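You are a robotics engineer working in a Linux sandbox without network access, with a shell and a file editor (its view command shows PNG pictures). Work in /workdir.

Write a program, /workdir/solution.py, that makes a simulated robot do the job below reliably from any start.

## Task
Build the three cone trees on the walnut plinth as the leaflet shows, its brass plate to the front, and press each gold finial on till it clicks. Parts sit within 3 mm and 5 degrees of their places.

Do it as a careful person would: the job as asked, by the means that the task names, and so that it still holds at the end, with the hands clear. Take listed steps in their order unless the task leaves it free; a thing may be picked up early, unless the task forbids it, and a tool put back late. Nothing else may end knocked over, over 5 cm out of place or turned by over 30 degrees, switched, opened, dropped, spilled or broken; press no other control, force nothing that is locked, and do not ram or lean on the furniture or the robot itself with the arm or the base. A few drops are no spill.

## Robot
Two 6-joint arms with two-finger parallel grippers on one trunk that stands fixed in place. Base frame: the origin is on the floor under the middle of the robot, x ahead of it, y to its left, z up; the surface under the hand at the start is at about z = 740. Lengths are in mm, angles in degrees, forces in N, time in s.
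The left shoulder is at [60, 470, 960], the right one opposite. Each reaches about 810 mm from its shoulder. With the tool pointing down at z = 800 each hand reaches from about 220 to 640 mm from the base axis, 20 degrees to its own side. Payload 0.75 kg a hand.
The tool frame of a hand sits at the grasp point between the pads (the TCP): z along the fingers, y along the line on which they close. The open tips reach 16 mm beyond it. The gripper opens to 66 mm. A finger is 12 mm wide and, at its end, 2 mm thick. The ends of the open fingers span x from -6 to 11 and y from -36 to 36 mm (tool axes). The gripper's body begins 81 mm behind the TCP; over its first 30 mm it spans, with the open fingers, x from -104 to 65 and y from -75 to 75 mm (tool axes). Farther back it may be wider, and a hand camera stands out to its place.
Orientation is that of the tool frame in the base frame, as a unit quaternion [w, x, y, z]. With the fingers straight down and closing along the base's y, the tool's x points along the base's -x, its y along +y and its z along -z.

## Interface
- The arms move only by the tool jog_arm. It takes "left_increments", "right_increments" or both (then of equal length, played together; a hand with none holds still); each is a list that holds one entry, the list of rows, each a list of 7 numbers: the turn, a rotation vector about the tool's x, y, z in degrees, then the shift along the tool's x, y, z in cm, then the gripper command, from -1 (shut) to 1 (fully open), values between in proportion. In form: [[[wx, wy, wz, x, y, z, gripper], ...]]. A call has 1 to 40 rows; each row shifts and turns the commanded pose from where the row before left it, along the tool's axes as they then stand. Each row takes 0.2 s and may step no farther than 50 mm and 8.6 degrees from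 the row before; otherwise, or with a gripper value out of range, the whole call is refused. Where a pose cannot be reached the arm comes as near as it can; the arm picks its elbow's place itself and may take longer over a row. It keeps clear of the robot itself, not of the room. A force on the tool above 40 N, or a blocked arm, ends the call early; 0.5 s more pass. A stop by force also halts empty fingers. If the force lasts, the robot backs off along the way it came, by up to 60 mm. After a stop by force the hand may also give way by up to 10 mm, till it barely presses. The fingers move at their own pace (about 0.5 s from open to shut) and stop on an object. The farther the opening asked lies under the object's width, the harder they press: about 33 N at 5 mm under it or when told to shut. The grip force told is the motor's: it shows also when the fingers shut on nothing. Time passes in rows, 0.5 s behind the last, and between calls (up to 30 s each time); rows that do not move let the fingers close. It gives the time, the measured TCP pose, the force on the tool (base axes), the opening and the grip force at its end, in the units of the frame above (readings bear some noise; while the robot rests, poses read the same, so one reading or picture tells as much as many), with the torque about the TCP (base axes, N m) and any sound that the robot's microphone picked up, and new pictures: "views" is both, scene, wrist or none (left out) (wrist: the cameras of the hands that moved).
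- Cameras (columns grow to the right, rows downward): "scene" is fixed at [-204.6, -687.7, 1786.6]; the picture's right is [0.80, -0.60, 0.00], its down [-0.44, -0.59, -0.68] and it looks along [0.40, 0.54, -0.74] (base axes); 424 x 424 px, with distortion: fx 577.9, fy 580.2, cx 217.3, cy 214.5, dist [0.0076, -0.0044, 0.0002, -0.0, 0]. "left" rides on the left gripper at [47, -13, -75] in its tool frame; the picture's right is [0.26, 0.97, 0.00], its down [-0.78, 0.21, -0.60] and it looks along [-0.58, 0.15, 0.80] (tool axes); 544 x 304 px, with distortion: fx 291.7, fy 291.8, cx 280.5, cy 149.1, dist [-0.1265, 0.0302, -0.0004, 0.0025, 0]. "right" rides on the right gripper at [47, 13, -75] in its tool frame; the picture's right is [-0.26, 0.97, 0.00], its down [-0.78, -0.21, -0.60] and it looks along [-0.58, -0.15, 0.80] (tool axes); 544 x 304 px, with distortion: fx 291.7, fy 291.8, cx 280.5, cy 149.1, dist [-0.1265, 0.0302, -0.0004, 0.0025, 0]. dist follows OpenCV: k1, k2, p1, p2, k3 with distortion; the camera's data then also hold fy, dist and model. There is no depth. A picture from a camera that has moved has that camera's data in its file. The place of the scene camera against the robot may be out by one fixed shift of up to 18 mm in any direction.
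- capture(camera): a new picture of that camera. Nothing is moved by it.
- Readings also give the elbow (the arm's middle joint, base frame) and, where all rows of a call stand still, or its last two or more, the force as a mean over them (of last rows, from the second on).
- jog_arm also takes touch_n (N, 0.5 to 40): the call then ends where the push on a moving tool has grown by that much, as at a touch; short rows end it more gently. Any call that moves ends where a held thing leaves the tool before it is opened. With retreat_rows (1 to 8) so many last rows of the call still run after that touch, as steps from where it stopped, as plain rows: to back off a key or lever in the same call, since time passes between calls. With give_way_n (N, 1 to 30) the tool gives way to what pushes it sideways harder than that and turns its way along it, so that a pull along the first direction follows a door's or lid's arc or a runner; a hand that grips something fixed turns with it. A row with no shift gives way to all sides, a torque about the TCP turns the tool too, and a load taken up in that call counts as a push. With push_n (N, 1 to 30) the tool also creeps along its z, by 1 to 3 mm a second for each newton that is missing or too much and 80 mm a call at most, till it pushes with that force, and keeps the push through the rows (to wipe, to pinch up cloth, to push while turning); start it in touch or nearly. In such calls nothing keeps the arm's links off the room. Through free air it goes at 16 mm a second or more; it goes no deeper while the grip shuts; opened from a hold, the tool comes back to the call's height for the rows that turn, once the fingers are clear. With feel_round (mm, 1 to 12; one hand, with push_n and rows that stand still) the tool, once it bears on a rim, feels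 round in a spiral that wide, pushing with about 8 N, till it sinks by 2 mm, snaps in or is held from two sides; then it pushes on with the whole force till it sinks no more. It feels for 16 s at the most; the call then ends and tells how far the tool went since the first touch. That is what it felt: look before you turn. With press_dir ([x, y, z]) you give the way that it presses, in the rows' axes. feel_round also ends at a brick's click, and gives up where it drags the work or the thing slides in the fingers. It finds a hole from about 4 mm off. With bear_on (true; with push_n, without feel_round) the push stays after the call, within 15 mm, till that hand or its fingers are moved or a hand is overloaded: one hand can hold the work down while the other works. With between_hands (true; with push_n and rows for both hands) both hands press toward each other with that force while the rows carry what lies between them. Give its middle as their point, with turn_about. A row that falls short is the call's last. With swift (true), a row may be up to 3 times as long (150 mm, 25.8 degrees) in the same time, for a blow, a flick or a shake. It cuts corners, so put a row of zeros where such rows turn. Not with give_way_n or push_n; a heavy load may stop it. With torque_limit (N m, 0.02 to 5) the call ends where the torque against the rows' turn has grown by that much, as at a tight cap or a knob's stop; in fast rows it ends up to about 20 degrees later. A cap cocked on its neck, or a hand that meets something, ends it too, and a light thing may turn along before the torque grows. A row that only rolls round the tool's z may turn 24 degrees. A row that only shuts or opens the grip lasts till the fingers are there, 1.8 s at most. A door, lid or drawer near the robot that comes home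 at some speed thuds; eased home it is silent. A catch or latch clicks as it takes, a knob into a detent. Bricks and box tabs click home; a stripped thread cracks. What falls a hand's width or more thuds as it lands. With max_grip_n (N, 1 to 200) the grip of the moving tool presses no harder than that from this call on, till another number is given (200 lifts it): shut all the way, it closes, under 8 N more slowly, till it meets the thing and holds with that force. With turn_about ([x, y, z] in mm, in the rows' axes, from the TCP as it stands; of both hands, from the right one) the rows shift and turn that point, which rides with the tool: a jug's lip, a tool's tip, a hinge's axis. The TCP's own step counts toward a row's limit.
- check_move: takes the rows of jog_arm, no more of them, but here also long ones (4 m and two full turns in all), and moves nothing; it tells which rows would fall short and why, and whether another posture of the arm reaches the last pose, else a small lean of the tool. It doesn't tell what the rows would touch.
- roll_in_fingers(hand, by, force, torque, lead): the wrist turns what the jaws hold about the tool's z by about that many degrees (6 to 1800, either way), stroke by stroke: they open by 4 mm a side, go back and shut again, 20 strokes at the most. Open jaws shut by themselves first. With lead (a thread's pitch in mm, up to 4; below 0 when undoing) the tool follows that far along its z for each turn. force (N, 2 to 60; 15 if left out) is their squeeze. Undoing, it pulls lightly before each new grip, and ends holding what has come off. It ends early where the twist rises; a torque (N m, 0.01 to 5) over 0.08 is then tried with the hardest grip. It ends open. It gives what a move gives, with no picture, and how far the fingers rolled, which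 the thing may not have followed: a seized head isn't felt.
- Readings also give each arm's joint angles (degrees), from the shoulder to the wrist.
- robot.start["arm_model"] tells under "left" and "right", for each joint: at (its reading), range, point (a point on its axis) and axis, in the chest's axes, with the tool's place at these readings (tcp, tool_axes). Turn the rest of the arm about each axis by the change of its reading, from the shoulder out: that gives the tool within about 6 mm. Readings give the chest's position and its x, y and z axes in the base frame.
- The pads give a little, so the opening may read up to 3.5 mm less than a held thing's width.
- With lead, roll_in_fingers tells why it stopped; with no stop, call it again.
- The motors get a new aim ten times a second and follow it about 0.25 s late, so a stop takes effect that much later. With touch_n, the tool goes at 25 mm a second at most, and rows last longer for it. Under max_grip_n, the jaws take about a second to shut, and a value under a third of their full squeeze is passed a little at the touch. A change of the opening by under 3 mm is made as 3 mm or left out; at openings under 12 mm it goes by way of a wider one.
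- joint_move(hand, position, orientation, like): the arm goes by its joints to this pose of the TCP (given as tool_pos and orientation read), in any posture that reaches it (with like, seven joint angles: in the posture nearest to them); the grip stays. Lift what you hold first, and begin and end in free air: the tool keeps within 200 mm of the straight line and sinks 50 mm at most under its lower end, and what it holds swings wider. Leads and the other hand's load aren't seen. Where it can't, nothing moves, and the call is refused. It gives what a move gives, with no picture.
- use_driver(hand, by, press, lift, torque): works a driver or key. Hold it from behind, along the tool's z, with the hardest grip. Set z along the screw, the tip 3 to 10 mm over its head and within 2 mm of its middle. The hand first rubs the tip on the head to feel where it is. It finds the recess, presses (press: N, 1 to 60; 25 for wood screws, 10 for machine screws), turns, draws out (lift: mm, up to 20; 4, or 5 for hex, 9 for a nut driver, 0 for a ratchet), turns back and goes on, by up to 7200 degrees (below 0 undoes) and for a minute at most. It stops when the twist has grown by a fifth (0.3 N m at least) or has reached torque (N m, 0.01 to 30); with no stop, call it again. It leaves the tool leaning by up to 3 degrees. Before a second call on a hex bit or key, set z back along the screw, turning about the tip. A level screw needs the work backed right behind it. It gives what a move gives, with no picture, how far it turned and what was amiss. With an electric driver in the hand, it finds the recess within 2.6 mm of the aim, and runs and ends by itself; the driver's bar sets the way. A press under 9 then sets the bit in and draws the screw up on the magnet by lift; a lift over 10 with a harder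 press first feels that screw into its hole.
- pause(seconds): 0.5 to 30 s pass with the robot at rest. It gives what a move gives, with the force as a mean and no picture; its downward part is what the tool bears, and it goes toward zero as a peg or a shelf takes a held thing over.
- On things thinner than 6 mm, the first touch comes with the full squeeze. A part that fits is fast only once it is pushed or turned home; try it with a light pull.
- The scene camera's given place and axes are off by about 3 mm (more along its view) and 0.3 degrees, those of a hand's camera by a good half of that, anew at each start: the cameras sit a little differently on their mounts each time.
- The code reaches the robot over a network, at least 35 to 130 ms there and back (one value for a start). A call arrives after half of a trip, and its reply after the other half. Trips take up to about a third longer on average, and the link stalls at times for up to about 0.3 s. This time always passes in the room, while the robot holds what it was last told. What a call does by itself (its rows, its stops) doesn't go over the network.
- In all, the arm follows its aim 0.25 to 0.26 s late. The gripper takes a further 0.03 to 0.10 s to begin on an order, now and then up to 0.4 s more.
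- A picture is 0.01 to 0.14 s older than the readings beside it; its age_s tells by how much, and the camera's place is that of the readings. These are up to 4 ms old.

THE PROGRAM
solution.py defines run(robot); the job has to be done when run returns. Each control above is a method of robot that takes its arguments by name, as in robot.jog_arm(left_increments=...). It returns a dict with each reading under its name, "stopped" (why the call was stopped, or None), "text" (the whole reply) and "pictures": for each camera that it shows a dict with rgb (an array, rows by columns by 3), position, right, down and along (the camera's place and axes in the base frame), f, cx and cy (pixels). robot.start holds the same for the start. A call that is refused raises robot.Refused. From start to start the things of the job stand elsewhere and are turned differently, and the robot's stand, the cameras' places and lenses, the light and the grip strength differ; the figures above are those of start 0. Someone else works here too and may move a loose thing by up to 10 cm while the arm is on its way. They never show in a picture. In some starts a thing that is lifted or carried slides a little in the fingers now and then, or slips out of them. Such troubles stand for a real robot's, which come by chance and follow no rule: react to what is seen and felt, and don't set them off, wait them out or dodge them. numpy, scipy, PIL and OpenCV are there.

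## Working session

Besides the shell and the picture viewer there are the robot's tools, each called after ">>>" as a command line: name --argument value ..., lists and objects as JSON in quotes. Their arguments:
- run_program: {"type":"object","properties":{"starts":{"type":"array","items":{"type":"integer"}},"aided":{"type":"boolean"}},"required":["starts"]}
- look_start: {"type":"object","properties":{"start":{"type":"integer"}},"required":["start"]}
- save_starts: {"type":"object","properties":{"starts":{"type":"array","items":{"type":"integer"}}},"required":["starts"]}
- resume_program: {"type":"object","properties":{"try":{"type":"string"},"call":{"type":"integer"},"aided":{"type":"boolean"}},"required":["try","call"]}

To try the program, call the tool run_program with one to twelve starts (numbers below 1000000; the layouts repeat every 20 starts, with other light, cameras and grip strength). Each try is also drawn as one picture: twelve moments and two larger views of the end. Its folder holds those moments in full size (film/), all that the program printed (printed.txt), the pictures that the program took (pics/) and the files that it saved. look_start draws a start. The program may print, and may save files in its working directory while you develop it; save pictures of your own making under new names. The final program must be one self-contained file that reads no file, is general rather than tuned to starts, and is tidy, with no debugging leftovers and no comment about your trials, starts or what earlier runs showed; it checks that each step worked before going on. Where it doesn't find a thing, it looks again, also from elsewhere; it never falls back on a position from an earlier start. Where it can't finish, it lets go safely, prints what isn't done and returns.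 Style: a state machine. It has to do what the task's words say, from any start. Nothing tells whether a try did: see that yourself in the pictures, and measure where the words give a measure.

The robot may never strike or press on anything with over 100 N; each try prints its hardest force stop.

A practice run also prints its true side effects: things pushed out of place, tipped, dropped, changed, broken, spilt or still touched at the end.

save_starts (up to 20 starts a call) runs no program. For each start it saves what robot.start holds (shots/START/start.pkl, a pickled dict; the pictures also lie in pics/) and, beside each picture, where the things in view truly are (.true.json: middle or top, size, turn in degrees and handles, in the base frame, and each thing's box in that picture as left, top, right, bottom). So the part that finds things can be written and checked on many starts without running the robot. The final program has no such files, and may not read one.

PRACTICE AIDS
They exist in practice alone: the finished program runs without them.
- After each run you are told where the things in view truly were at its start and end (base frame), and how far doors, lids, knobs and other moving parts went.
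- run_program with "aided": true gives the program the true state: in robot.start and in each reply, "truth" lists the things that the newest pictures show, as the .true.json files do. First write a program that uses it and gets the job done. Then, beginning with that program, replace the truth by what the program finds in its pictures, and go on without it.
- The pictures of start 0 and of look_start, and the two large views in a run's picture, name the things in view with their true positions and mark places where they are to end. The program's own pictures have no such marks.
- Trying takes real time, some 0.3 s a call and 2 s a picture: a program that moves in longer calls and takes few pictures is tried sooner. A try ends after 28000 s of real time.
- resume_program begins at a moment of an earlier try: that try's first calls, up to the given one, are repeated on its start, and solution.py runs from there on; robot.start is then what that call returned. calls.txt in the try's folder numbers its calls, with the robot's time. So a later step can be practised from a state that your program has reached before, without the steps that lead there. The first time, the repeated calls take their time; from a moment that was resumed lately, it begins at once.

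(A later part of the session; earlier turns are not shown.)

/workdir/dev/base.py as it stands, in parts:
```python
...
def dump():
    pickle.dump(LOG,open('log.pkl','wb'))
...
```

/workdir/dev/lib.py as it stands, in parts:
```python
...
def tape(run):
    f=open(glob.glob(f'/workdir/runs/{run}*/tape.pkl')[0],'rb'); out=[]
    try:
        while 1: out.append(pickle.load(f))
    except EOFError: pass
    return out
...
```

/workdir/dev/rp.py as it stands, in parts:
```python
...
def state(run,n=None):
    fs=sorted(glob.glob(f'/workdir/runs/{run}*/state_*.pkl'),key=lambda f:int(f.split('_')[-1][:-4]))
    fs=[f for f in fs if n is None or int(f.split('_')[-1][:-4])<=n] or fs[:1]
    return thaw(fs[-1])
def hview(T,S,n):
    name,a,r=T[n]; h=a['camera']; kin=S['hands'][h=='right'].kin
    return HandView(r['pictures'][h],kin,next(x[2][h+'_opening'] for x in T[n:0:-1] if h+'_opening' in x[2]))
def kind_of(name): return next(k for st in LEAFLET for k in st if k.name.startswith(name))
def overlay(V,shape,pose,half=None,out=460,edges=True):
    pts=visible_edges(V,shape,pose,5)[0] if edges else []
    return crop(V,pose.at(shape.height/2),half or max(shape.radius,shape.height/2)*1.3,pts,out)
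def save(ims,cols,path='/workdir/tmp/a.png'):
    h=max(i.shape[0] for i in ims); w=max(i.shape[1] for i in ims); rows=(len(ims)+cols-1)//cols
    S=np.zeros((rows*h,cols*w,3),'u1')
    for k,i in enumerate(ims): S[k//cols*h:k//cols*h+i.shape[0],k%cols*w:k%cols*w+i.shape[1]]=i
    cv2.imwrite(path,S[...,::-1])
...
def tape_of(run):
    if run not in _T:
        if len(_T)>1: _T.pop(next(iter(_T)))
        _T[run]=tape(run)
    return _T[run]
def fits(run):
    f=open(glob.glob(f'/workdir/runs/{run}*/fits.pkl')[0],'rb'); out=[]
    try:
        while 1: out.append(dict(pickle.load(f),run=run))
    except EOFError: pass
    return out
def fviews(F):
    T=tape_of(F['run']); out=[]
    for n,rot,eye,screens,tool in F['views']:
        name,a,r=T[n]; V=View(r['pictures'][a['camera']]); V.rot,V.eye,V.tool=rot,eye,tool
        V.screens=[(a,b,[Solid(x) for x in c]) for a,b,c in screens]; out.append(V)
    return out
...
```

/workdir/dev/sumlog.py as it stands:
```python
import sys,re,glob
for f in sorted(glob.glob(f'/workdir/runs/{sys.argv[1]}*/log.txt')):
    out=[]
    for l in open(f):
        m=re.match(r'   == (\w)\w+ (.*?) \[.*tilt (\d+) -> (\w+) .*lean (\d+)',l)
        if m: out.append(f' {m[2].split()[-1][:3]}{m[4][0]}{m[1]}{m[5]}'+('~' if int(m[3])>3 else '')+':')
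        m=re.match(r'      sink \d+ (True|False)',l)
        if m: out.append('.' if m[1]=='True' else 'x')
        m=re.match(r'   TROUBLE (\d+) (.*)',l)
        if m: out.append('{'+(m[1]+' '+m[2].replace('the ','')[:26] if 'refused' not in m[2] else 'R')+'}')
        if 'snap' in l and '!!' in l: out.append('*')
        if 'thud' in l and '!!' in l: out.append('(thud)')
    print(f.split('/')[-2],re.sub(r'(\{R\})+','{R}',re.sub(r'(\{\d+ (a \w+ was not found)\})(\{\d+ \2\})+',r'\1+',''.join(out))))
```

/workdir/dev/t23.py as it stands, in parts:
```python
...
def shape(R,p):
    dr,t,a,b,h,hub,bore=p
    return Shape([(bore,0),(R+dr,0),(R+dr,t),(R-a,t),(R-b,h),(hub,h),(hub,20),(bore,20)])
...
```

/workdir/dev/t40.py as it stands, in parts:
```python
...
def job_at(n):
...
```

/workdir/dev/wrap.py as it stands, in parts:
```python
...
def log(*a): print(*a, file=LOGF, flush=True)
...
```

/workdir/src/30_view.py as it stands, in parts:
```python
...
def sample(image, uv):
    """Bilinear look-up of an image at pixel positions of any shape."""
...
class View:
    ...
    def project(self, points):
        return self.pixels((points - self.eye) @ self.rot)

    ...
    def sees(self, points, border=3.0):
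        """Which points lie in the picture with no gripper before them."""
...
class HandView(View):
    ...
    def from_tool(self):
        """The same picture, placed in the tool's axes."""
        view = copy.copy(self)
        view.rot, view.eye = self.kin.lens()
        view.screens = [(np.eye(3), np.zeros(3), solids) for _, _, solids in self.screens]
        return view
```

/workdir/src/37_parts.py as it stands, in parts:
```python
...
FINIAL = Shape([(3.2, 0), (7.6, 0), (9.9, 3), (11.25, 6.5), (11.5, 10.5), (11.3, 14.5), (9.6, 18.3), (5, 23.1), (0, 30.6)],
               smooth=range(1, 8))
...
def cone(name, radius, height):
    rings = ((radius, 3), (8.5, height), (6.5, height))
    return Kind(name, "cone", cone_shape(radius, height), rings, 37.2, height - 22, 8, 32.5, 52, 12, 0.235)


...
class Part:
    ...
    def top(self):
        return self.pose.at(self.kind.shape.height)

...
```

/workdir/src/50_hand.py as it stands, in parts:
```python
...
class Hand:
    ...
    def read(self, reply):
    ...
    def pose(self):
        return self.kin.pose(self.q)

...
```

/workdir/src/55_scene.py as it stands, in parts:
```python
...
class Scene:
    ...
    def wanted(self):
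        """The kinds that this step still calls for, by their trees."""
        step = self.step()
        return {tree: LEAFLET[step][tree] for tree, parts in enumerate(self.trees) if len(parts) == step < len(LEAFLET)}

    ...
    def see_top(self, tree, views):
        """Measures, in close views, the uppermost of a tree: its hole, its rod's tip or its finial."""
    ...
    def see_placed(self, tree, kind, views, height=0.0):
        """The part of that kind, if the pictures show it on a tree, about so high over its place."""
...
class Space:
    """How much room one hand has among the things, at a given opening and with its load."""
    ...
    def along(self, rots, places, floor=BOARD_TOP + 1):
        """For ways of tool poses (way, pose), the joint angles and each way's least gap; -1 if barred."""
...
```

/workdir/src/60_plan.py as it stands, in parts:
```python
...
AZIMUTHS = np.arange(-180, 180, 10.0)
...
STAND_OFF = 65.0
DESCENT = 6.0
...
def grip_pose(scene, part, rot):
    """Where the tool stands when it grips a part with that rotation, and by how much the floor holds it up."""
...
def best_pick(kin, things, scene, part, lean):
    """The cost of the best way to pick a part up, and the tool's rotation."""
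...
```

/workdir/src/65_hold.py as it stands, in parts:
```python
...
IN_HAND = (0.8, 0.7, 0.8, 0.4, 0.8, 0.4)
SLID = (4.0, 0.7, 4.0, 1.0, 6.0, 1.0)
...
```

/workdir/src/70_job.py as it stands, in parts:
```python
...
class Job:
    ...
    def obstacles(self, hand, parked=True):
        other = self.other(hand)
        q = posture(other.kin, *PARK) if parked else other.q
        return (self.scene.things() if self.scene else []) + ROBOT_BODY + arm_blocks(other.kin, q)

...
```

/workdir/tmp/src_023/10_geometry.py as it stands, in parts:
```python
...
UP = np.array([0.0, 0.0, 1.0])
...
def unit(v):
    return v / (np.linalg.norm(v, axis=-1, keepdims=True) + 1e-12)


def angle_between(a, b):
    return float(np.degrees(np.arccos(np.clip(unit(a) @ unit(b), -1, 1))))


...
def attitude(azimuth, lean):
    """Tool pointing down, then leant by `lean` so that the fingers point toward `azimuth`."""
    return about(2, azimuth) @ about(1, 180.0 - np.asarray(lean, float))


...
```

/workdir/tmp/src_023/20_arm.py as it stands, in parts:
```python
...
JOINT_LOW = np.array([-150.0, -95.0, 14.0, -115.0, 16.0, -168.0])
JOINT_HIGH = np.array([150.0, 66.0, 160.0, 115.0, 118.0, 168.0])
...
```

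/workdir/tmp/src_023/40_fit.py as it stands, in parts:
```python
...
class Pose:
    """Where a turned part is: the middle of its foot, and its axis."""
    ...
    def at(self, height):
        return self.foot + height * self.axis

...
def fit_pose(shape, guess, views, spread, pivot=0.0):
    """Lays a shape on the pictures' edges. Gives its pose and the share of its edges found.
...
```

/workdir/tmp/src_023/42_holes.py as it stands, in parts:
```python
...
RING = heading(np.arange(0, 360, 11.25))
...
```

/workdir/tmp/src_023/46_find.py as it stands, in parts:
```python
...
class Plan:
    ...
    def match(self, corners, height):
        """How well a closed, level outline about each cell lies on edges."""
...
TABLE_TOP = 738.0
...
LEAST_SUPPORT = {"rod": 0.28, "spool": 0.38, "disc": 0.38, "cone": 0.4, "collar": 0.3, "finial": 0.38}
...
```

```bash
cd /workdir && grep -E "==|TROUBLE|stock|book" runs/024_start50/log.txt | cut -c1-330 | head -24; echo; awk '/== .*large disc/{f=1} /== .*cone/{f=0} f' runs/024_start52/log.txt | grep -v "  go " | cut -c1-220 | head -48
```

```text
   stock 18 [('short', 538, 41, 746, 0), ('long', 537, 112, 746, 0), ('mediu', 538, -29, 746, 0), ('broca', 288, -214, 746, 0), ('paisl', 522, -213, 746, 0), ('strip', 403, -213, 746, 0), ('spool', 299, 166, 746, 0), ('spool', 495, 23, 746, 0), ('spool', 567, -111, 746, 0), ('small', 388, 331, 746, 0), ('large', 496, 283, 746, 0
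   == left long rod [537.2 111.9 746.2] tilt 0 -> 1 None lean 35 q [ 43.4  42.8  80.4 -37.   31.   60.3]
   book 1 long rod True
   == left short rod [538.3  41.2 746.1] tilt 0 -> 0 None lean 35 q [ 38.5  50.9  67.7  24.3  29.5 -39.8]
   book 0 short rod True
   == left medium rod [537.9 -28.6 746. ] tilt 0 -> 2 None lean 35 q [45.8 61.  47.3  3.8 35.8 -6.9]
   book 2 medium rod True
   == right spool [298.5 165.8 746.3] tilt 0 -> 0 None lean 35 q [70.3 58.8 54.2 -2.5 31.6  3. ]
   book 0 spool True
   == right spool [ 566.7 -111.4  746.1] tilt 0 -> 1 None lean 35 q [ 43.5  51.6  69.  -41.1  38.4  72.4]
   book 1 spool True
   TROUBLE 259 no spool can be reached
   stock 13 [('broca', 288, -214, 746, 0), ('paisl', 523, -214, 746, 0), ('strip', 403, -214, 746, 0), ('spool', 495, 23, 746, 0), ('small', 388, 331, 746, 0), ('large', 496, 283, 746, 0), ('mediu', 287, 286, 746, 0), ('colla', 516, 378, 746, 0), ('colla', 301, 410, 746, 0), ('colla', 427, 435, 746, 0), ('finia', 313, -329, 746,
   TROUBLE 306 no spool can be reached
   stock 13 [('broca', 288, -214, 746, 0), ('paisl', 522, -214, 746, 0), ('strip', 403, -214, 746, 0), ('spool', 494, 24, 746, 0), ('small', 388, 331, 746, 0), ('large', 496, 283, 746, 0), ('mediu', 287, 286, 747, 0), ('colla', 301, 410, 746, 0), ('colla', 427, 434, 746, 0), ('colla', 516, 378, 746, 0), ('finia', 313, -329, 746,
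   == right spool [494.4  23.5 746.4] tilt 0 -> None (array([302. , -85.9, 746. ]), array([0., 0., 1.])) lean 35 q [ 47.2  54.3  63.5  13.4  28.4 -21.7]
   == left spool [302.  -85.9 746. ] tilt 0 -> 2 None lean 35 q [ 59.6  48.6  74.8  40.   34.7 -69.7]
   book 2 spool True
   == left large disc [496.2 283.  746.4] tilt 0 -> 1 None lean 35 q [   9.3   42.2   91.3   43.3   55.7 -118.9]
   book 1 large disc True
   == left small disc [388.  331.  746.3] tilt 0 -> 0 None lean 35 q [   6.    33.   111.    37.4   57.8 -140.8]
   book 0 small disc True
   == left medium disc [287.  286.1 746.6] tilt 0 -> 2 None lean 35 q [  21.4   29.1  119.7   30.8   58.5 -151.8]
   book 2 medium disc True

   == left large disc [503.7 270.9 746. ] tilt 0 -> 1 None lean 35 q [ 38.   45.8  83.3 -39.2  61.8 119.8]
[362 t479 c28] sight
   fit measured d [ 1.6 -1.2 -0.1] foot [351.2 -10.  883.6] tilt 0.2 sup 0.67 T[378.0, 206.0, 756.0] 0
[366 t486 c28] approach
   fit approach d [0.3 0.3 0.2] foot [504.  271.1 746.2] tilt 0.4 sup 0.65 T[508.0, 269.0, 756.0] 0
[369 t492 c28] grasp
   grip [1.5 0.  8. ] lean 35.2 open 20.5 y off -0.3
[375 t499 c28] carry
   held 376 [1.7 0.5 7.8] lean 35.0 side 0.1 sup 0.53 open 20.5 mid [503.4 270.6 801.1] T[508.0, 269.0, 801.0] 0
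[376 t499 c28] mate
   held 378 [1.6 0.5 7.8] lean 35.1 side 0.1 sup 0.63 open 20.5 mid [349.6 -10.4 971.2] T[352.0, -12.0, 971.0] 1
      sink 383 True 791:(0.2 -0.9 -0.5) 952:(1.4 1.4 -1.6) 949:(0.2 -0.3 -0.8) 946:(0.4 -0.2 0.2) 944:(0.7 -0.3 -0.5) 941:(0.4 0.4 -1.7)
      sink 393 False 940:(-0.4 0.7 -2.1) 937:(0.5 -1.0 0.9) 935:(-0.3 2.0 -1.2) 931:(0.4 0.4 1.6) 929:(1.6 -1.6 3.9) 927:(1.1 -2.9 5.9) 924:(0.9 -1.6 6.9) 925:(1.1 -1.2 5.9) 925:(-0.0 0.4 6.2) 923:(1.6 -0.6 8.0)
   held 395 [1.1 0.5 7.2] lean 33.8 side 0.7 sup 0.60 open 19.5 mid [349.8  -6.4 943.1] T[352.0, -8.0, 943.0] 0
      sink 402 False 937:(-2.1 4.2 -4.8) 940:(-3.5 5.6 -6.7) 937:(-0.6 1.3 -4.5) 935:(0.2 0.3 -1.6) 931:(0.6 0.6 2.0) 928:(0.9 1.5 4.3) 927:(1.0 -0.4 6.3) 925:(0.6 -1.3 8.1)
   held 404 [1.1 0.5 7.2] lean 33.9 side 0.7 sup 0.61 open 19.5 mid [352.2  -9.2 947.1] T[354.0, -11.0, 947.0] 0
      sink 411 False 937:(-0.6 1.5 -0.6) 940:(-1.1 1.1 -2.9) 937:(-1.3 0.7 -0.3) 935:(-0.6 1.0 -1.1) 931:(-1.0 -0.0 1.5) 929:(0.4 -1.1 3.8) 927:(1.6 -1.8 5.8) 924:(2.5 -1.7 7.8)
   held 413 [1.1 0.5 7.1] lean 33.8 side 0.5 sup 0.58 open 19.5 mid [346.9  -6.1 945.9] T[349.0, -8.0, 945.0] 1
      sink 421 False 937:(-3.2 3.2 -2.4) 940:(-1.8 2.7 -2.0) 937:(-0.8 1.3 -1.5) 935:(0.2 -0.8 0.9) 933:(0.1 -0.4 1.9) 931:(0.3 -1.1 1.8) 928:(0.9 -2.8 4.3) 927:(1.8 -0.3 5.8) 924:(0.9 -1.9 8.1)
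   held 423 [1.  0.5 7.1] lean 34.4 side 0.5 sup 0.59 open 19.5 mid [351.1  -5.  943.2] T[354.0, -7.0, 943.0] 1
      sink 430 False 937:(-1.1 3.7 -4.0) 940:(-1.1 1.7 -2.3) 937:(-0.6 0.8 -3.3) 935:(-0.4 0.6 -1.4) 931:(0.5 -0.8 1.7) 929:(2.4 -1.4 3.9) 926:(0.6 -2.1 5.8) 924:(2.0 -2.1 8.2)
   held 432 [1.  0.5 7. ] lean 34.6 side 0.3 sup 0.59 open 19.5 mid [347.8  -6.5 943.2] T[350.0, -8.0, 943.0] 2
      sink 439 False 937:(-3.0 4.8 -4.1) 940:(-1.3 4.4 -3.2) 937:(-2.7 0.3 -0.4) 935:(-0.4 0.1 -2.1) 930:(-0.0 -1.3 2.7) 928:(1.5 -1.8 4.9) 927:(-0.5 -2.3 6.1) 925:(0.7 -1.1 7.9)
   held 441 [1.  0.5 7. ] lean 34.7 side 0.3 sup 0.60 open 19.5 mid [351.9  -8.3 944. ] T[355.0, -10.0, 944.0] 1
      sink 448 False 937:(-1.9 3.0 -3.2) 940:(-2.5 0.7 -4.1) 937:(-1.5 0.8 -1.4) 935:(-0.2 0.6 -0.5) 932:(-0.2 -1.5 0.9) 929:(0.4 -0.8 3.1) 927:(0.6 -0.9 5.6) 925:(1.3 -1.9 7.9)
   held 450 [1.  0.5 7. ] lean 34.6 side 0.3 sup 0.59 open 19.5 mid [347.4  -7.3 946.6] T[350.0, -9.0, 946.0] 1
   TROUBLE 450 the large disc did not go on
[450 t560 c29] recover
[454 t565 c29] carry
   held 455 [1.  0.5 7. ] lean 34.6 side 0.3 sup 0.59 open 19.5 mid [347.5  -5.8 968. ] T[350.0, -7.0, 968.0] 1
[455 t565 c29] sight
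   held 457 [1.  0.5 7. ] lean 34.7 side 0.3 sup 0.51 open 19.5 mid [388.1  49.2 956.8] T[391.0, 47.0, 956.0] 11
   held 459 [1.  0.4 6.9] lean 34.5 side 0.3 sup 0.67 open 19.5 mid [302.  -48.1 969. ] T[304.0, -49.0, 969.0] 3
   fit measured d [-3.4  2.5 -0.3] foot [348.6  -8.2 883.3] tilt 0.9 sup 0.62 T[304.0, -49.0, 969.0] 3
[459 t571 c30] mate
   held 461 [1.  0.5 6.9] lean 34.6 side 0.3 sup 0.62 open 19.5 mid [350.4  -6.  968.4] T[353.0, -8.0, 968.0] 0
      sink 467 True 937:(-1.5 1.5 -0.8) 945:(-1.9 1.6 -4.4) 953:(-0.7 1.3 -1.2) 961:(-0.4 1.7 -2.6) 951:(-0.6 -1.4 0.2) 948:(0.2 -0.5 -1.4) 946:(-1.0 0.2 -1.5) 942:(0.4 0.4 2.5) 939:(0.4 0.2 0.6) 937:(-0.2 -0.1 -0.1)
      sink 473 True 940:(-0.9 0.3 -3.2) 937:(1.9 0.9 1.4) 935:(1.8 0.6 0.9) 933:(-0.3 -0.1 -0.1) 930:(-0.4 -0.7 0.7) 928:(-0.7 0.1 -1.3)
      sink 488 True 919:(-0.9 -1.4 -1.0) 911:(-0.3 1.3 -0.6) 903:(-0.0 -0.3 -0.1) 895:(0.3 -0.7 0.2) 887:(1.4 -0.5 0.4) 879:(0.3 -0.8 -0.3) 871:(0.2 0.5 -1.1) 863:(-0.1 -0.3 -0.3) 855:(0.1 0.1 1.0) 848:(-0.0 1.1 0.9) 841
      sink 491 True 809:(-0.3 0.0 -0.7) 807:(-0.3 0.0 1.8) 805:(0.9 -1.0 3.5)
[491 t600 c30] release
   fit see_placed d [ 0.  -2.8  0.6] foot [350.9 -11.9 808.6] tilt 0.2 sup 0.55 T[354.0, -13.0, 818.0] 0
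   book 1 large disc True
[495 t605 c30] choose
   == left small disc [373.7 207.4 746.4] tilt 0 -> 0 None lean 35 q [  24.    37.2  101.6   40.4   58.2 -133. ]
[495 t605 c30] sight
   fit measured d [-0.5  0.3  0.2] foot [ 350.4 -114.3  844. ] tilt 1.0 sup 0.60 T[354.0, -13.0, 818.0] 0
[499 t611 c30] approach
```

```bash
cd /workdir && awk '/== right brocade/{f=1} /== .*striped/{f=0} f' runs/024_start56/log.txt | grep -v "  go " | grep -E "fit|sink|book" | cut -c1-280; python3 dev/sumlog.py 024 | cut -c1-400
```

```text
   fit measured d [ 0.6 -1.8  0.1] foot [357.  -64.  844.1] tilt 1.3 sup 0.57 T[356.0, 37.0, 871.0] 0
   fit approach d [-0.2  1.4  0.1] foot [ 279.5 -212.3  746.1] tilt 0.6 sup 0.84 T[277.0, -216.0, 786.0] 0
      sink 544 True 791:(-1.0 0.7 0.0) 909:(-1.0 1.4 0.7) 902:(0.0 -0.0 0.3) 894:(-0.6 1.0 -0.1) 886:(-0.2 -0.4 -0.1) 878:(0.8 -0.1 0.9) 871:(0.5 -0.3 -0.1) 863:(0.4 -0.4 0.1) 855:(0.7 0.1 -0.0) 847:(0.5 -0.5 -0.1) 839:(0.3 -0.9 0.2) 831:(0.4 0.0 -0.7) 823:(0.4 0.3 -0.3) 816:(0.5
      sink 550 False 814:(-0.1 -0.4 -0.0) 811:(-0.4 -1.0 -0.4) 809:(1.1 1.7 1.9) 806:(1.4 1.8 4.4) 806:(1.4 1.8 4.4) 804:(1.8 2.2 6.2)
   fit see_placed d [0.1 0.8 1. ] foot [356.6 -63.9 812.3] tilt 0.4 sup 0.78 T[356.0, -67.0, 851.0] 0
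   fit tenon_in d [-0.5 -0.3 -1.1] foot [355.9 -64.7 892.4] tilt 0.1 sup 0.56 T[356.0, -67.0, 851.0] 0
   book 0 brocade cone False
   fit approach d [-0. -0. -0.] foot [356.4 -64.2 812.3] tilt 0.1 sup 0.77 T[356.0, -67.0, 851.0] 0
   fit measured d [-2.6  0.   1.2] foot [355.2 -64.3 845.3] tilt 0.7 sup 0.60 T[356.0, 37.0, 871.0] 0
      sink 594 True 822:(-0.2 -0.8 -0.4) 832:(-0.6 -0.3 0.3) 842:(-0.7 0.1 -1.1) 852:(0.5 -0.1 -0.5) 862:(0.5 0.4 -0.1) 872:(1.1 0.5 -0.1) 882:(-0.7 -0.2 1.2) 891:(0.3 0.4 0.3) 901:(-0.2 -0.3 -0.4) 911:(0.4 0.7 0.9) 921:(-0.1 -1.2 -0.9) 910:(-0.9 -1.4 0.3) 903:(-0.1 -0.4 -1.8) 89
      sink 600 False 815:(0.2 -1.1 0.4) 813:(-0.1 -0.3 -0.2) 810:(-0.1 -0.9 1.7) 808:(0.9 -3.0 4.4) 806:(0.4 -1.4 5.4) 804:(0.6 -1.3 7.2)
   fit see_placed d [0.6 0.7 0.1] foot [356.6 -65.3 811.4] tilt 1.0 sup 0.76 T[354.0, -65.0, 851.0] 0
   fit tenon_in d [ 0.4 -0.3  0.5] foot [356.4 -64.4 893.2] tilt 0.1 sup 0.50 T[354.0, -65.0, 851.0] 0
   book 0 brocade cone True
024_start43  rod1l35:... rod2r45:..x rod0r45:... spo2l35:.... spo1l35:.... spo0l45:.... dis1l35:.... dis2l35:.xxx..x dis0l45:.xx..x con1r35:.x con0r10:.x con2r45:(thud){617 right arm stopped early: s}{666 a cone was not found}+
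024_start48  rod1l35:... rod0l35:... rod2r35:... spo2r35:.... spo0r35:.... spoNl10:.. spo1l35:.x..x dis1l35:...x dis0l35:.xx..x dis2l35:...x con1r25:.x con0r10:.. con2r35:.x col1l35~:.x col2l35:.x col0l25:.x fin2r45~:.. fin2l10:*{788 left arm stopped early: st} fin0r10:..{861 finial has slid in fingers}{872 finial has slid in fingers}.. fin0r10:* fin1r35:.. fin1r11:(thud)(thud){1002 tree was not s
024_start50  rod1l35:... rod0l35:... rod2l35:... spo0r35:.... spo1r35:...x{259 no spool can be reached}{306 no spool can be reached} spoNr35:.. spo2l35:.... dis1l35:.... dis0l35:.... dis2l35:.xx... con1r35:{592 paisley cone is no longer } con1r35:.x con0r10:.x con2r45:.x col2l25:.x col0l35:.x col1l35:.x fin1r25:.. fin1l17:{924 finial did not click} fin1l10:*{990 left arm stopped early: st} fin0r10
024_start51  rod0l35:..x rod1l35:... rod2l35:x... spo2l35:.... spo0l35:.... spo1r35:.... dis1l35:.... dis0l35:...x dis2l35:.xx... con0l35:.x con1r35:.x con2l35:.x col0l25~:.x col2l25:.x{678 collar is not on its tree} col2l35:x{760 collar did not go all way }x{790 collar did not go all way }x{865 collar did not go all way }.x col2l25:x{932 collar did not go all way }x{963 collar did not go all way 
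024_start52  rod1l35:... rod0l35:... rod2r35:... spo2r35:.x... spoNr10:.. spo1l45:.... spoNl10:.. spo0l35:.... dis1l35:.xxxxxxx{450 large disc did not go on}.... dis0l35:.xx..x dis2l35:.... con1r25:.x con0r10:.. con2r35:(thud){712 right arm stopped early: s}{761 a cone was not found}+
024_start56  rod2r35:... rod0l35:..x rod1l35:..x spo0r35:...x spo1r35:...x spo2l35:.... dis1l35:...x dis0l35:...x dis2l35:.... con1r35:.x con0r10:.x con0l35:.x con2r45:.x col1l25:.x col0l35:.x col2l35:.x fin0r10:.. fin0r10:*{803 right arm stopped early: s} fin0r10:{884 right arm stopped early: s} fin0r10:{952 finial did not click} fin0r11:{1033 right arm stopped early: s} fin0r12:{1114 right arm s
```

```bash
cd /workdir && cat > tmp/x.py <<'EOF'
src=open('/workdir/dev/t40.py').read().split("ns=sorted")[0]
import sys; sys.argv=['','024_start50']
exec(src)
j=job_at(259); sc=j.scene
part=[p for p in sc.loose if p.kind.role=='spool'][0]
print(part.pose.foot, sc.holes, sc.rack.middle, sc.leaflet.middle)
for hand in j.hands:
    things=j.obstacles(hand); kin=hand.kin; kind=part.kind
    for lean in (0,10,18,25,35,45,55,70):
        rots=attitude(AZIMUTHS,lean); places,_=grip_pose(sc,part,rots)
        ups, backs = np.array([0, 1, 0.6, 0])[:, None] * DESCENT, np.array([0, 0, 0.4, 1])[:, None] * STAND_OFF
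        ways = places[:, None] + ups * UP - backs * rots[:, None, :, 2]
        others=[t for t in things if t is not part]
        q,gap=Space(kin,others,kind.opening).along(rots[:,None],ways,TABLE_TOP-3)
        q2,gap2=Space(kin,others,kind.width+10).along(rots[:,None],ways,TABLE_TOP-3)
        ok=((q > JOINT_LOW + 3) & (q < JOINT_HIGH - 3)).all((1, 2))
        print(hand.name,lean,best_pick(kin,things,sc,part,lean)[0],[(int(a),round(g,1),round(g2,1),int(qq[:,2].min())) for a,g,g2,qq in zip(AZIMUTHS[ok],gap[ok],gap2[ok],q[ok]) if max(g,g2)>0.3])
print(JOINT_LOW,JOINT_HIGH)
EOF
python3 tmp/x.py
```

```text
[494.69  23.33 746.18] [[403.1  -64.14 775.73]
 [403.95  41.51 774.97]
 [402.82 145.11 775.32]] [538.   42.  758.5] [755.66 -22.73 868.37]
left 0 inf []
left 10 inf []
left 18 3.864166798458524 [(-90, np.float64(0.0), np.float64(3.7), 42), (-80, np.float64(0.0), np.float64(3.0), 47), (-40, np.float64(3.8), np.float64(7.1), 53), (-30, np.float64(0.5), np.float64(0.5), 52), (-20, np.float64(0.5), np.float64(0.5), 50), (0, np.float64(5.5), np.float64(5.5), 41)]
left 25 inf [(-100, np.float64(0.0), np.float64(3.9), 45), (-90, np.float64(0.0), np.float64(3.7), 52), (-80, np.float64(0.0), np.float64(3.1), 57)]
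left 35 inf [(-100, np.float64(0.0), np.float64(4.3), 53), (-90, np.float64(0.0), np.float64(3.7), 61), (-80, np.float64(0.0), np.float64(3.7), 68)]
left 45 inf [(-100, np.float64(0.0), np.float64(4.6), 59), (-90, np.float64(0.0), np.float64(3.7), 68)]
left 55 inf [(-100, np.float64(0.0), np.float64(2.8), 62), (-90, np.float64(0.0), np.float64(2.8), 72)]
left 70 inf []
right 0 inf []
right 10 inf []
right 18 inf []
right 25 inf [(50, np.float64(1.6), np.float64(2.0), 49), (60, np.float64(1.2), np.float64(3.6), 47), (70, np.float64(0.7), np.float64(2.9), 44)]
right 35 inf [(60, np.float64(2.4), np.float64(3.8), 63), (70, np.float64(0.0), np.float64(3.2), 60), (90, np.float64(0.0), np.float64(3.7), 47)]
right 45 inf [(90, np.float64(0.0), np.float64(3.6), 56)]
right 55 inf [(90, np.float64(0.0), np.float64(1.1), 62)]
right 70 inf []
[-150.  -95.   14. -115.   16. -168.] [150.  66. 160. 115. 118. 168.]
```

```bash
cd /workdir && cat > tmp/x.py <<'EOF'
exec(open('/workdir/dev/rp.py').read())
run='024_start48'
T=tape(run); S=state(run,837)
ims=[]
for n,p,l in ((851,[2.8,.6,8.8],10.3),(853,[0.8,-0.1,13.8],21.3),(861,[2.9,.6,8.4],8.6),(870,[3.5,.5,10.9],-16.2),(756,[3.5,.8,10.2],45.1),(972,[1.7,.5,10.1],35)):
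    V=hview(T,S,n).from_tool(); ax=UP@attitude(0,l); pose=Pose(np.array(p)-12*ax,ax)
    ims.append(overlay(V,FINIAL,pose,26,380))
save(ims,3)
EOF
python3 tmp/x.py
```

```text
(no output)
```

View /workdir/tmp/a.png

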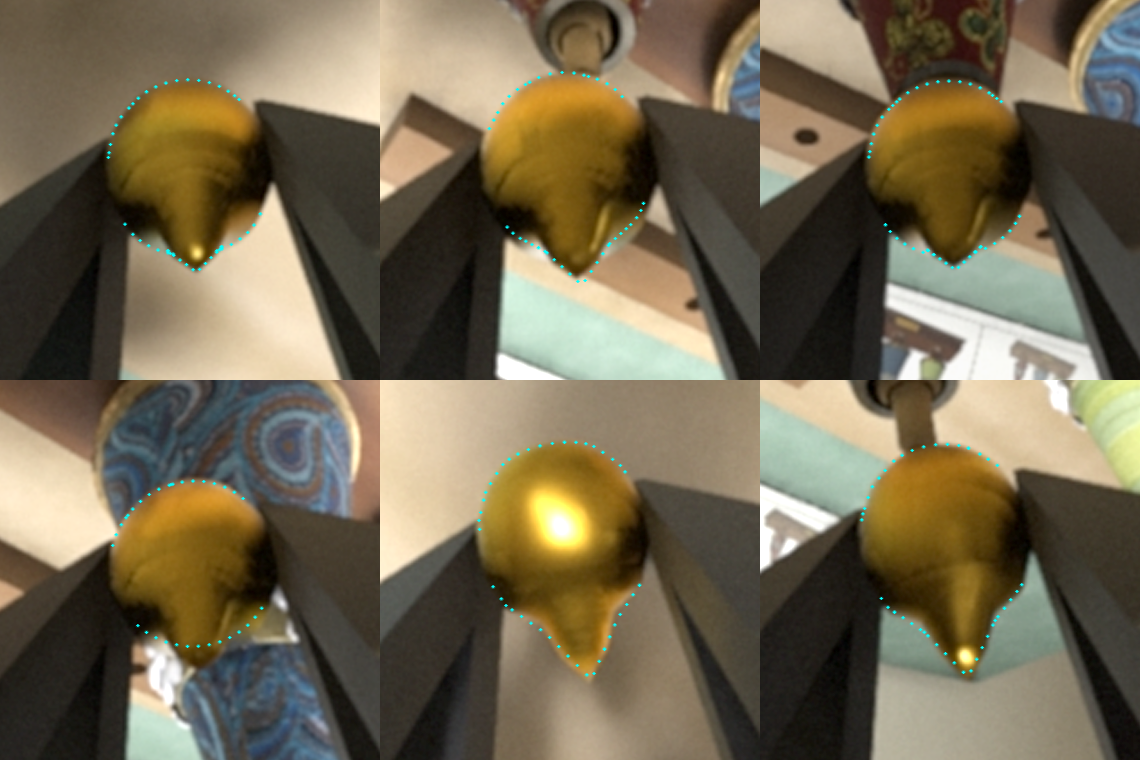

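```bash
cd /workdir && cat > dev/t41.py <<'EOF'
exec(open('/workdir/dev/rp.py').read())
rows=[]
for run in sorted(glob.glob('runs/024*'))+['runs/023_start45','runs/023_start44']:
    run=run.split('/')[1]
    for F in fits(run):
        if F['who']!='look': continue
        if run=='024_start51' and F['n']>760: continue
        k=kind_of(F['name']); V=fviews(F); g=Pose(*F['guess'])
        pose,sup=fit_pose(k.shape,g,V,IN_HAND,k.grip)
        slid,bet=fit_pose(k.shape,g,V,SLID,k.grip)
        d=slid.at(k.grip)-pose.at(k.grip)
        rows.append((run,F['n'],k.role,sup,bet,d,angle_between(slid.axis,pose.axis)))
pickle.dump(rows,open('tmp/t41.pkl','wb'))
for role in 'rod spool disc cone collar finial'.split():
    R=[r for r in rows if r[2]==role]; s=np.array([r[3] for r in R])
    print(role,len(R),'support pct',np.percentile(s,[0,2,10,50]))
    for r in R:
        if r[4]>r[3]+0.03: print('   ',r[0],r[1],'%.2f %.2f'%r[3:5],r[5],'%.1f'%r[6])
EOF
python3 dev/t41.py
```

```text
rod 91 support pct [0.53 0.55 0.64 0.83]
    024_start43 103 0.76 0.86 [-2.88 -0.29 -0.09] 0.2
    024_start48 67 0.83 0.87 [-0.57  0.13  0.42] 1.5
    024_start48 69 0.83 0.88 [-0.57  0.1   0.39] 1.3
    024_start48 140 0.64 0.68 [0.74 0.01 1.22] 1.8
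    024_start48 142 0.64 0.69 [0.66 0.03 0.75] 1.5
    024_start50 69 0.77 0.82 [ 0.09 -0.03  0.03] 1.2
    024_start56 67 0.53 0.65 [-0.56 -0.26  2.49] 0.0
    024_start56 69 0.68 0.71 [ 0.03 -0.07  1.12] 0.4
    024_start56 142 0.68 0.84 [-1.27  0.23  0.89] 0.2
    023_start45 64 0.81 0.84 [ 0.39 -0.06  1.54] 1.5
    023_start45 64 0.81 0.84 [ 0.39 -0.06  1.54] 1.5
    023_start45 66 0.62 0.70 [ 0.52 -0.09  2.37] 2.2
    023_start45 66 0.62 0.70 [ 0.52 -0.09  2.37] 2.2
    023_start45 189 0.86 0.95 [-1.14  0.21  0.84] 0.8
    023_start45 189 0.86 0.95 [-1.14  0.21  0.84] 0.8
    023_start45 191 0.72 0.76 [-0.21  0.    0.15] 0.5
    023_start45 191 0.72 0.76 [-0.21  0.    0.15] 0.5
spool 166 support pct [0.22 0.62 0.66 0.73]
    023_start45 260 0.22 0.78 [-0.41 -0.27 -1.66] 5.8
    023_start45 260 0.22 0.78 [-0.41 -0.27 -1.66] 5.8
disc 108 support pct [0.46 0.47 0.49 0.55]
cone 116 support pct [0.49 0.5  0.57 0.75]
    024_start50 655 0.77 0.81 [-0.66 -0.14  0.7 ] 0.1
    024_start50 657 0.77 0.81 [-0.63 -0.16  0.77] 0.3
    024_start51 536 0.75 0.78 [-0.75 -0.16  0.78] 0.3
    024_start51 538 0.78 0.82 [-0.67 -0.14  0.74] 0.2
    024_start56 575 0.62 0.70 [-0.63  0.16  0.78] 0.6
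    024_start56 619 0.60 0.67 [-1.02 -0.23  1.11] 0.8
    023_start44 633 0.50 0.53 [ 0.87  0.19 -0.89] 0.6
    023_start44 633 0.50 0.53 [ 0.87  0.19 -0.89] 0.6
collar 52 support pct [0.32 0.32 0.34 0.55]
    024_start51 621 0.58 0.61 [ 0.13  0.03 -0.21] 0.6
    024_start51 623 0.79 0.84 [ 0.11 -0.03 -0.14] 0.6
    024_start51 743 0.41 0.49 [ 0.16 -0.29 -0.  ] 1.5
    024_start56 664 0.71 0.78 [-0.47  0.12  0.81] 0.0
    024_start56 699 0.59 0.66 [-1.48  0.8   1.69] 1.0
    024_start56 738 0.53 0.64 [-1.84  0.01  2.13] 0.9
    023_start44 730 0.54 0.58 [-0.18  0.07  0.28] 0.4
    023_start44 730 0.54 0.58 [-0.18  0.07  0.28] 0.4
    023_start44 732 0.53 0.60 [-0.72 -0.06  1.33] 0.9
    023_start44 732 0.53 0.60 [-0.72 -0.06  1.33] 0.9
    023_start44 736 0.41 0.78 [ 2.1  -0.02 -3.66] 0.5
    023_start44 736 0.41 0.78 [ 2.1  -0.02 -3.66] 0.5
    023_start44 738 0.34 0.77 [ 2.14 -0.32 -3.24] 0.5
    023_start44 738 0.34 0.77 [ 2.14 -0.32 -3.24] 0.5
    023_start44 765 0.42 0.82 [ 1.19 -0.34 -2.21] 0.1
    023_start44 765 0.42 0.82 [ 1.19 -0.34 -2.21] 0.1
    023_start44 767 0.40 0.75 [ 1.2  -0.26 -2.19] 0.2
    023_start44 767 0.40 0.75 [ 1.2  -0.26 -2.19] 0.2
    023_start44 769 0.42 0.76 [ 1.23 -0.34 -2.04] 0.5
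    023_start44 769 0.42 0.76 [ 1.23 -0.34 -2.04] 0.5
    023_start44 797 0.56 0.60 [ 0.73 -0.34 -1.51] 0.6
    023_start44 797 0.56 0.60 [ 0.73 -0.34 -1.51] 0.6
    023_start44 799 0.32 0.56 [ 2.97  0.29 -4.65] 0.2
    023_start44 799 0.32 0.56 [ 2.97  0.29 -4.65] 0.2
    023_start44 801 0.34 0.61 [ 2.04 -0.15 -2.94] 0.7
    023_start44 801 0.34 0.61 [ 2.04 -0.15 -2.94] 0.7
    023_start44 803 0.37 0.65 [ 2.07 -0.17 -2.88] 1.0
    023_start44 803 0.37 0.65 [ 2.07 -0.17 -2.88] 1.0
finial 101 support pct [0.41 0.43 0.47 0.6 ]
    024_start48 764 0.45 0.48 [-0.66 -0.24  1.85] 1.1
    024_start48 853 0.44 0.50 [ 0.31  0.06 -0.6 ] 0.4
    024_start48 861 0.50 0.70 [ 2.34  0.83 -5.67] 12.2
    024_start48 866 0.63 0.67 [ 0.34  0.07 -0.64] 0.2
    024_start48 868 0.51 0.67 [ 0.03 -0.1  -0.32] 3.7
    024_start48 870 0.43 0.46 [0.01 0.16 0.  ] 2.9
    024_start48 872 0.44 0.48 [ 0.94  0.4  -5.24] 9.5
    024_start48 935 0.60 0.65 [-0.06 -0.03  0.11] 1.1
    024_start48 970 0.52 0.55 [ 0.42  0.12 -0.86] 2.8
    024_start48 972 0.47 0.51 [ 0.22  0.1  -0.77] 1.2
    024_start56 774 0.55 0.59 [ 0.15  0.06 -0.31] 0.5
    023_start44 884 0.70 0.73 [ 0.17  0.07 -0.46] 1.2
    023_start44 884 0.70 0.73 [ 0.17  0.07 -0.46] 1.2
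    023_start44 886 0.50 0.62 [-0.53 -0.17  1.12] 1.0
    023_start44 886 0.50 0.62 [-0.53 -0.17  1.12] 1.0
    023_start44 888 0.53 0.62 [-0.52 -0.16  1.05] 0.4
    023_start44 888 0.53 0.62 [-0.52 -0.16  1.05] 0.4
    023_start44 890 0.58 0.70 [-0.45 -0.14  0.93] 0.2
    023_start44 890 0.58 0.70 [-0.45 -0.14  0.93] 0.2
    023_start44 920 0.48 0.59 [-0.65 -0.24  1.27] 2.8
    023_start44 920 0.48 0.59 [-0.65 -0.24  1.27] 2.8
    023_start44 922 0.44 0.53 [-0.52 -0.12  1.04] 0.6
    023_start44 922 0.44 0.53 [-0.52 -0.12  1.04] 0.6
    023_start44 924 0.55 0.66 [-0.45 -0.13  0.81] 0.3
    023_start44 924 0.55 0.66 [-0.45 -0.13  0.81] 0.3
    023_start44 957 0.60 0.65 [-0.29 -0.1   0.68] 0.7
    023_start44 957 0.60 0.65 [-0.29 -0.1   0.68] 0.7
    023_start44 984 0.63 0.70 [-0.24 -0.07  0.51] 1.3
    023_start44 984 0.63 0.70 [-0.24 -0.07  0.51] 1.3
    023_start44 986 0.59 0.69 [-0.45 -0.16  1.03] 1.8
    023_start44 986 0.59 0.69 [-0.45 -0.16  1.03] 1.8
    023_start44 988 0.66 0.72 [-0.23 -0.07  0.5 ] 1.1
    023_start44 988 0.66 0.72 [-0.23 -0.07  0.5 ] 1.1
    023_start44 990 0.67 0.73 [-0.28 -0.1   0.62] 0.7
    023_start44 990 0.67 0.73 [-0.28 -0.1   0.62] 0.7
    023_start44 994 0.56 0.64 [-0.57 -0.3   1.41] 3.7
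    023_start44 994 0.56 0.64 [-0.57 -0.3   1.41] 3.7
    023_start44 996 0.54 0.60 [-0.3  -0.11  0.66] 0.8
    023_start44 996 0.54 0.60 [-0.3  -0.11  0.66] 0.8
    023_start44 998 0.65 0.69 [-0.38 -0.12  0.92] 0.6
    023_start44 998 0.65 0.69 [-0.38 -0.12  0.92] 0.6
    023_start44 1002 0.69 0.75 [-0.3  -0.12  0.67] 0.2
    023_start44 1002 0.69 0.75 [-0.3  -0.12  0.67] 0.2
    023_start44 1004 0.58 0.65 [-0.25 -0.11  0.53] 1.2
    023_start44 1004 0.58 0.65 [-0.25 -0.11  0.53] 1.2
    023_start44 1006 0.68 0.72 [-0.27 -0.09  0.6 ] 0.8
    023_start44 1006 0.68 0.72 [-0.27 -0.09  0.6 ] 0.8
    023_start44 1008 0.60 0.64 [-0.33 -0.1   0.74] 1.2
    023_start44 1008 0.60 0.64 [-0.33 -0.1   0.74] 1.2
    023_start44 1010 0.59 0.63 [-0.26 -0.1   0.59] 0.5
    023_start44 1010 0.59 0.63 [-0.26 -0.1   0.59] 0.5
    023_start44 1015 0.61 0.68 [-0.57 -0.19  1.37] 1.1
    023_start44 1015 0.61 0.68 [-0.57 -0.19  1.37] 1.1
    023_start44 1085 0.48 0.56 [-0.94 -0.5   2.56] 0.9
    023_start44 1085 0.48 0.56 [-0.94 -0.5   2.56] 0.9
```

```bash
cd /workdir && cat > dev/t42.py <<'EOF'
exec(open('/workdir/dev/rp.py').read())
import re
res={}
for run in sorted(glob.glob('runs/024*')):
    run=run.split('/')[1]; T=tape_of(run); L=open(f'runs/{run}/log.txt').read().split('\n')
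    marks=[(int(m[1]),m[2],i) for i,l in enumerate(L) for m in [re.match(r'\[(\d+) t\d+ c\d+\] (\w+)',l)] if m]
    for k,(n,st,i) in enumerate(marks[:-2]):
        if st!='choose' or marks[k+1][1]!='sight': continue
        m=re.match(r'\s+== (\w+) (.*?) \[.*-> (\d)',L[i+1])
        if not m or 'press' in m[2] or (run=='024_start51' and n>700): continue
        S=state(run,n); sc=S['scene']; tree=int(m[3]); kind=sc.wanted()[tree]
        V=[hview(T,S,c) for c in range(marks[k+1][0]+1,marks[k+2][0]+1) if T[c][0]=='capture']
        sc.see_top(tree,V)
        LEAST_SUPPORT[kind.role]=-1
        sups=[]
        _f=fit_pose
        def fit_pose2(*a):
            r=_f(*a); sups.append(r[1]); return r
        fit_pose=fit_pose2
        sc.see_placed(tree,kind,V); sc.see_placed(tree,kind,V[-1:])
        fit_pose=_f
        res.setdefault(kind.role,[]).append(sups)
for role,v in res.items(): print(role,'neg two views',np.sort(np.array(v)[:,0])[::-1][:6],'one view',np.sort(np.array(v)[:,1])[::-1][:6])
pos={}
for run in sorted(glob.glob('runs/024*')):
    for F in fits(run.split('/')[1]):
        if F['who']=='see_placed' and len(F['views'])==1: pos.setdefault(kind_of(F['name']).role,[]).append(F['support'])
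for role,v in pos.items(): print(role,'pos',np.sort(v)[:8])
EOF
python3 dev/t42.py
```

```text
rod neg two views [0.13 0.11 0.1  0.09 0.07 0.07] one view [0.16 0.14 0.14 0.13 0.08 0.08]
spool neg two views [0.08 0.07 0.06 0.06 0.06 0.05] one view [0.13 0.12 0.1  0.08 0.06 0.06]
disc neg two views [0.15 0.15 0.13 0.11 0.11 0.1 ] one view [0.17 0.14 0.12 0.1  0.09 0.08]
cone neg two views [0.2  0.18 0.18 0.17 0.17 0.15] one view [0.22 0.21 0.2  0.2  0.2  0.19]
collar neg two views [0.43 0.38 0.33 0.33 0.32 0.27] one view [0.36 0.32 0.32 0.   0.   0.  ]
finial neg two views [0.25 0.24 0.24 0.23 0.19 0.19] one view [0.19 0.19 0.19 0.18 0.16 0.16]
rod pos [0.6  0.61 0.62 0.62 0.65 0.66 0.67 0.67]
spool pos [0.65 0.66 0.66 0.67 0.67 0.67 0.68 0.69]
disc pos [0.42 0.43 0.44 0.47 0.47 0.48 0.49 0.49]
cone pos [0.63 0.66 0.68 0.7  0.72 0.72 0.74 0.75]
collar pos [0.   0.45 0.49 0.51 0.54 0.55 0.57 0.57]
finial pos [0.64 0.65 0.65 0.72 0.74 0.75 0.8 ]
```

```bash
cd /workdir && cat > dev/t43.py <<'EOF'
exec(open('/workdir/dev/rp.py').read())
import re
def pale(views,cone,foot):
    out=[]
    for view in views:
        vals=[]
        for hs,extra in (((7,10,13,16),None),((26,30,34),0)):
            pts=[]
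            for h in hs:
                z=foot[2]+h-cone.pose.foot[2]; r=cone.kind.shape.radius-0.235*z+(3 if extra is None else 0)
                pts.append(foot+h*UP+r*RING)
            pts=np.array(pts); facing=(RING@unit((view.eye-foot)*[1,1,0])>0.3)
            pts=pts[:,facing].reshape(-1,3); pts=pts[view.sees(pts)]
            vals.append(sample(view.light,view.project(pts)).min(1).mean() if len(pts)>8 else np.nan)
        out.append(vals[0]/vals[1])
    return np.array(out)
for run in sorted(glob.glob('runs/024*'))+['runs/023_start44','runs/023_start41']:
    run=run.split('/')[1]; T=tape_of(run); L=open(f'runs/{run}/log.txt').read().split('\n')
    marks=[(int(m[1]),m[2],i) for i,l in enumerate(L) for m in [re.match(r'\[(\d+) t\d+ c\d+\] (\w+)',l)] if m]
    for k,(n,st,i) in enumerate(marks[:-2]):
        if st!='choose' or marks[k+1][1]!='sight': continue
        m=re.match(r'\s+== (\w+) (.*?) \[.*-> (\d)',L[i+1])
        if not m or 'press' in m[2] or m[2] not in ('collar','finial') or (run=='024_start51' and n>700): continue
        S=state(run,n); sc=S['scene']; tree=int(m[3]); cone=sc.trees[tree][3]
        V=[hview(T,S,c) for c in range(marks[k+1][0]+1,marks[k+2][0]+1) if T[c][0]=='capture']
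        sc.see_top(tree,V); foot=cone.top()-(24+37.2)*UP
        print(run,m[2],cone.kind.name,'has' if m[2]=='finial' else 'no ',pale(V,cone,foot))
EOF
python3 dev/t43.py | sort -k3
```

```text
024_start48 finial brocade cone has [16.68   nan]
024_start56 finial brocade cone has [32.93   nan]
024_start50 finial brocade cone has [47.84   nan]
024_start51 collar brocade cone no  [1.28 1.69]
024_start56 collar brocade cone no  [1.61  nan]
024_start50 collar brocade cone no  [1.97  nan]
024_start48 collar brocade cone no  [3.88  nan]
024_start48 finial paisley cone has [ nan 6.88]
024_start50 finial paisley cone has [5.87  nan]
024_start48 collar paisley cone no  [ nan 1.82]
024_start56 collar paisley cone no  [1.29  nan]
024_start50 collar paisley cone no  [1.8 nan]
024_start50 finial striped cone has [2.71  nan]
024_start48 finial striped cone has [nan nan]
024_start48 collar striped cone no  [ nan 1.84]
024_start50 collar striped cone no  [1.49  nan]
024_start51 collar striped cone no  [1.69  nan]
024_start56 collar striped cone no  [nan nan]
```

```bash
cd /workdir && python3 - <<'EOF'
s=open('dev/t43.py').read()
a=s.index('def pale'); b=s.index('for run in')
s=s[:a]+'''def pale(views,cone,foot):
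    out=[]
    for view in views:
        near=RING[RING@unit((view.eye-foot)*[1,1,0])>0.5]
        pts=np.vstack([foot+h*UP+r*near for r,h in ((23,6),(22.5,9),(21.5,12),(20.5,15))]); pts=pts[view.sees(pts)]
        if len(pts)<8: out.append((np.nan,)*3); continue
        l=sample(view.light,view.project(pts)); sat=l.min(1)/(l.max(1)+1e-3)
        out.append(((sat>0.6).mean(),np.median(sat),np.median(l.min(1))))
    return str(np.array(out).tolist() and np.array(out)).replace('\\n','')
'''+s[b:]
s=s.replace("sc.see_top(tree,V);","sc.see_top(tree,V); r=next(x[0] for x in marks[k+1:] if x[1] in('choose','recover')); V+=[hview(T,S,r)] if m[2]=='collar' and T[r][0]=='capture' else [];")
open('dev/t43.py','w').write(s)
EOF
python3 dev/t43.py | sort -k3
```

```text
024_start50 finial brocade cone has [[0.2  0.52 0.05] [ nan  nan  nan]]
024_start56 finial brocade cone has [[0.39 0.59 0.09] [ nan  nan  nan]]
024_start48 finial brocade cone has [[0.96 0.91 0.36] [ nan  nan  nan]]
024_start56 collar brocade cone no  [[0.   0.03 0.  ] [ nan  nan  nan] [0.66 0.75 0.26]]
024_start50 collar brocade cone no  [[0.   0.04 0.  ] [ nan  nan  nan] [0.84 0.73 0.32]]
024_start51 collar brocade cone no  [[0.   0.04 0.  ] [0.   0.06 0.  ] [0.85 0.84 0.35]]
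024_start48 collar brocade cone no  [[0.   0.08 0.01] [ nan  nan  nan] [0.89 0.93 0.42]]
024_start48 finial paisley cone has [[ nan  nan  nan] [0.8  0.8  0.18]]
024_start50 finial paisley cone has [[0.57 0.73 0.26] [ nan  nan  nan]]
024_start56 collar paisley cone no  [[ nan  nan  nan] [ nan  nan  nan] [0.65 0.71 0.23]]
024_start48 collar paisley cone no  [[ nan  nan  nan] [0.19 0.41 0.02] [0.82 0.94 0.33]]
024_start50 collar paisley cone no  [[0.59 0.62 0.02] [ nan  nan  nan] [0.77 0.74 0.31]]
024_start50 finial striped cone has [[0.33 0.48 0.09] [ nan  nan  nan]]
024_start48 finial striped cone has [[nan nan nan] [nan nan nan]]
024_start56 collar striped cone no  [[ nan  nan  nan] [ nan  nan  nan] [0.5  0.59 0.09]]
024_start48 collar striped cone no  [[ nan  nan  nan] [0.   0.28 0.03] [0.8  0.9  0.16]]
024_start50 collar striped cone no  [[0.   0.21 0.03] [ nan  nan  nan] [0.52 0.63 0.15]]
024_start51 collar striped cone no  [[0.   0.38 0.16] [ nan  nan  nan] [0.66 0.66 0.18]]
```

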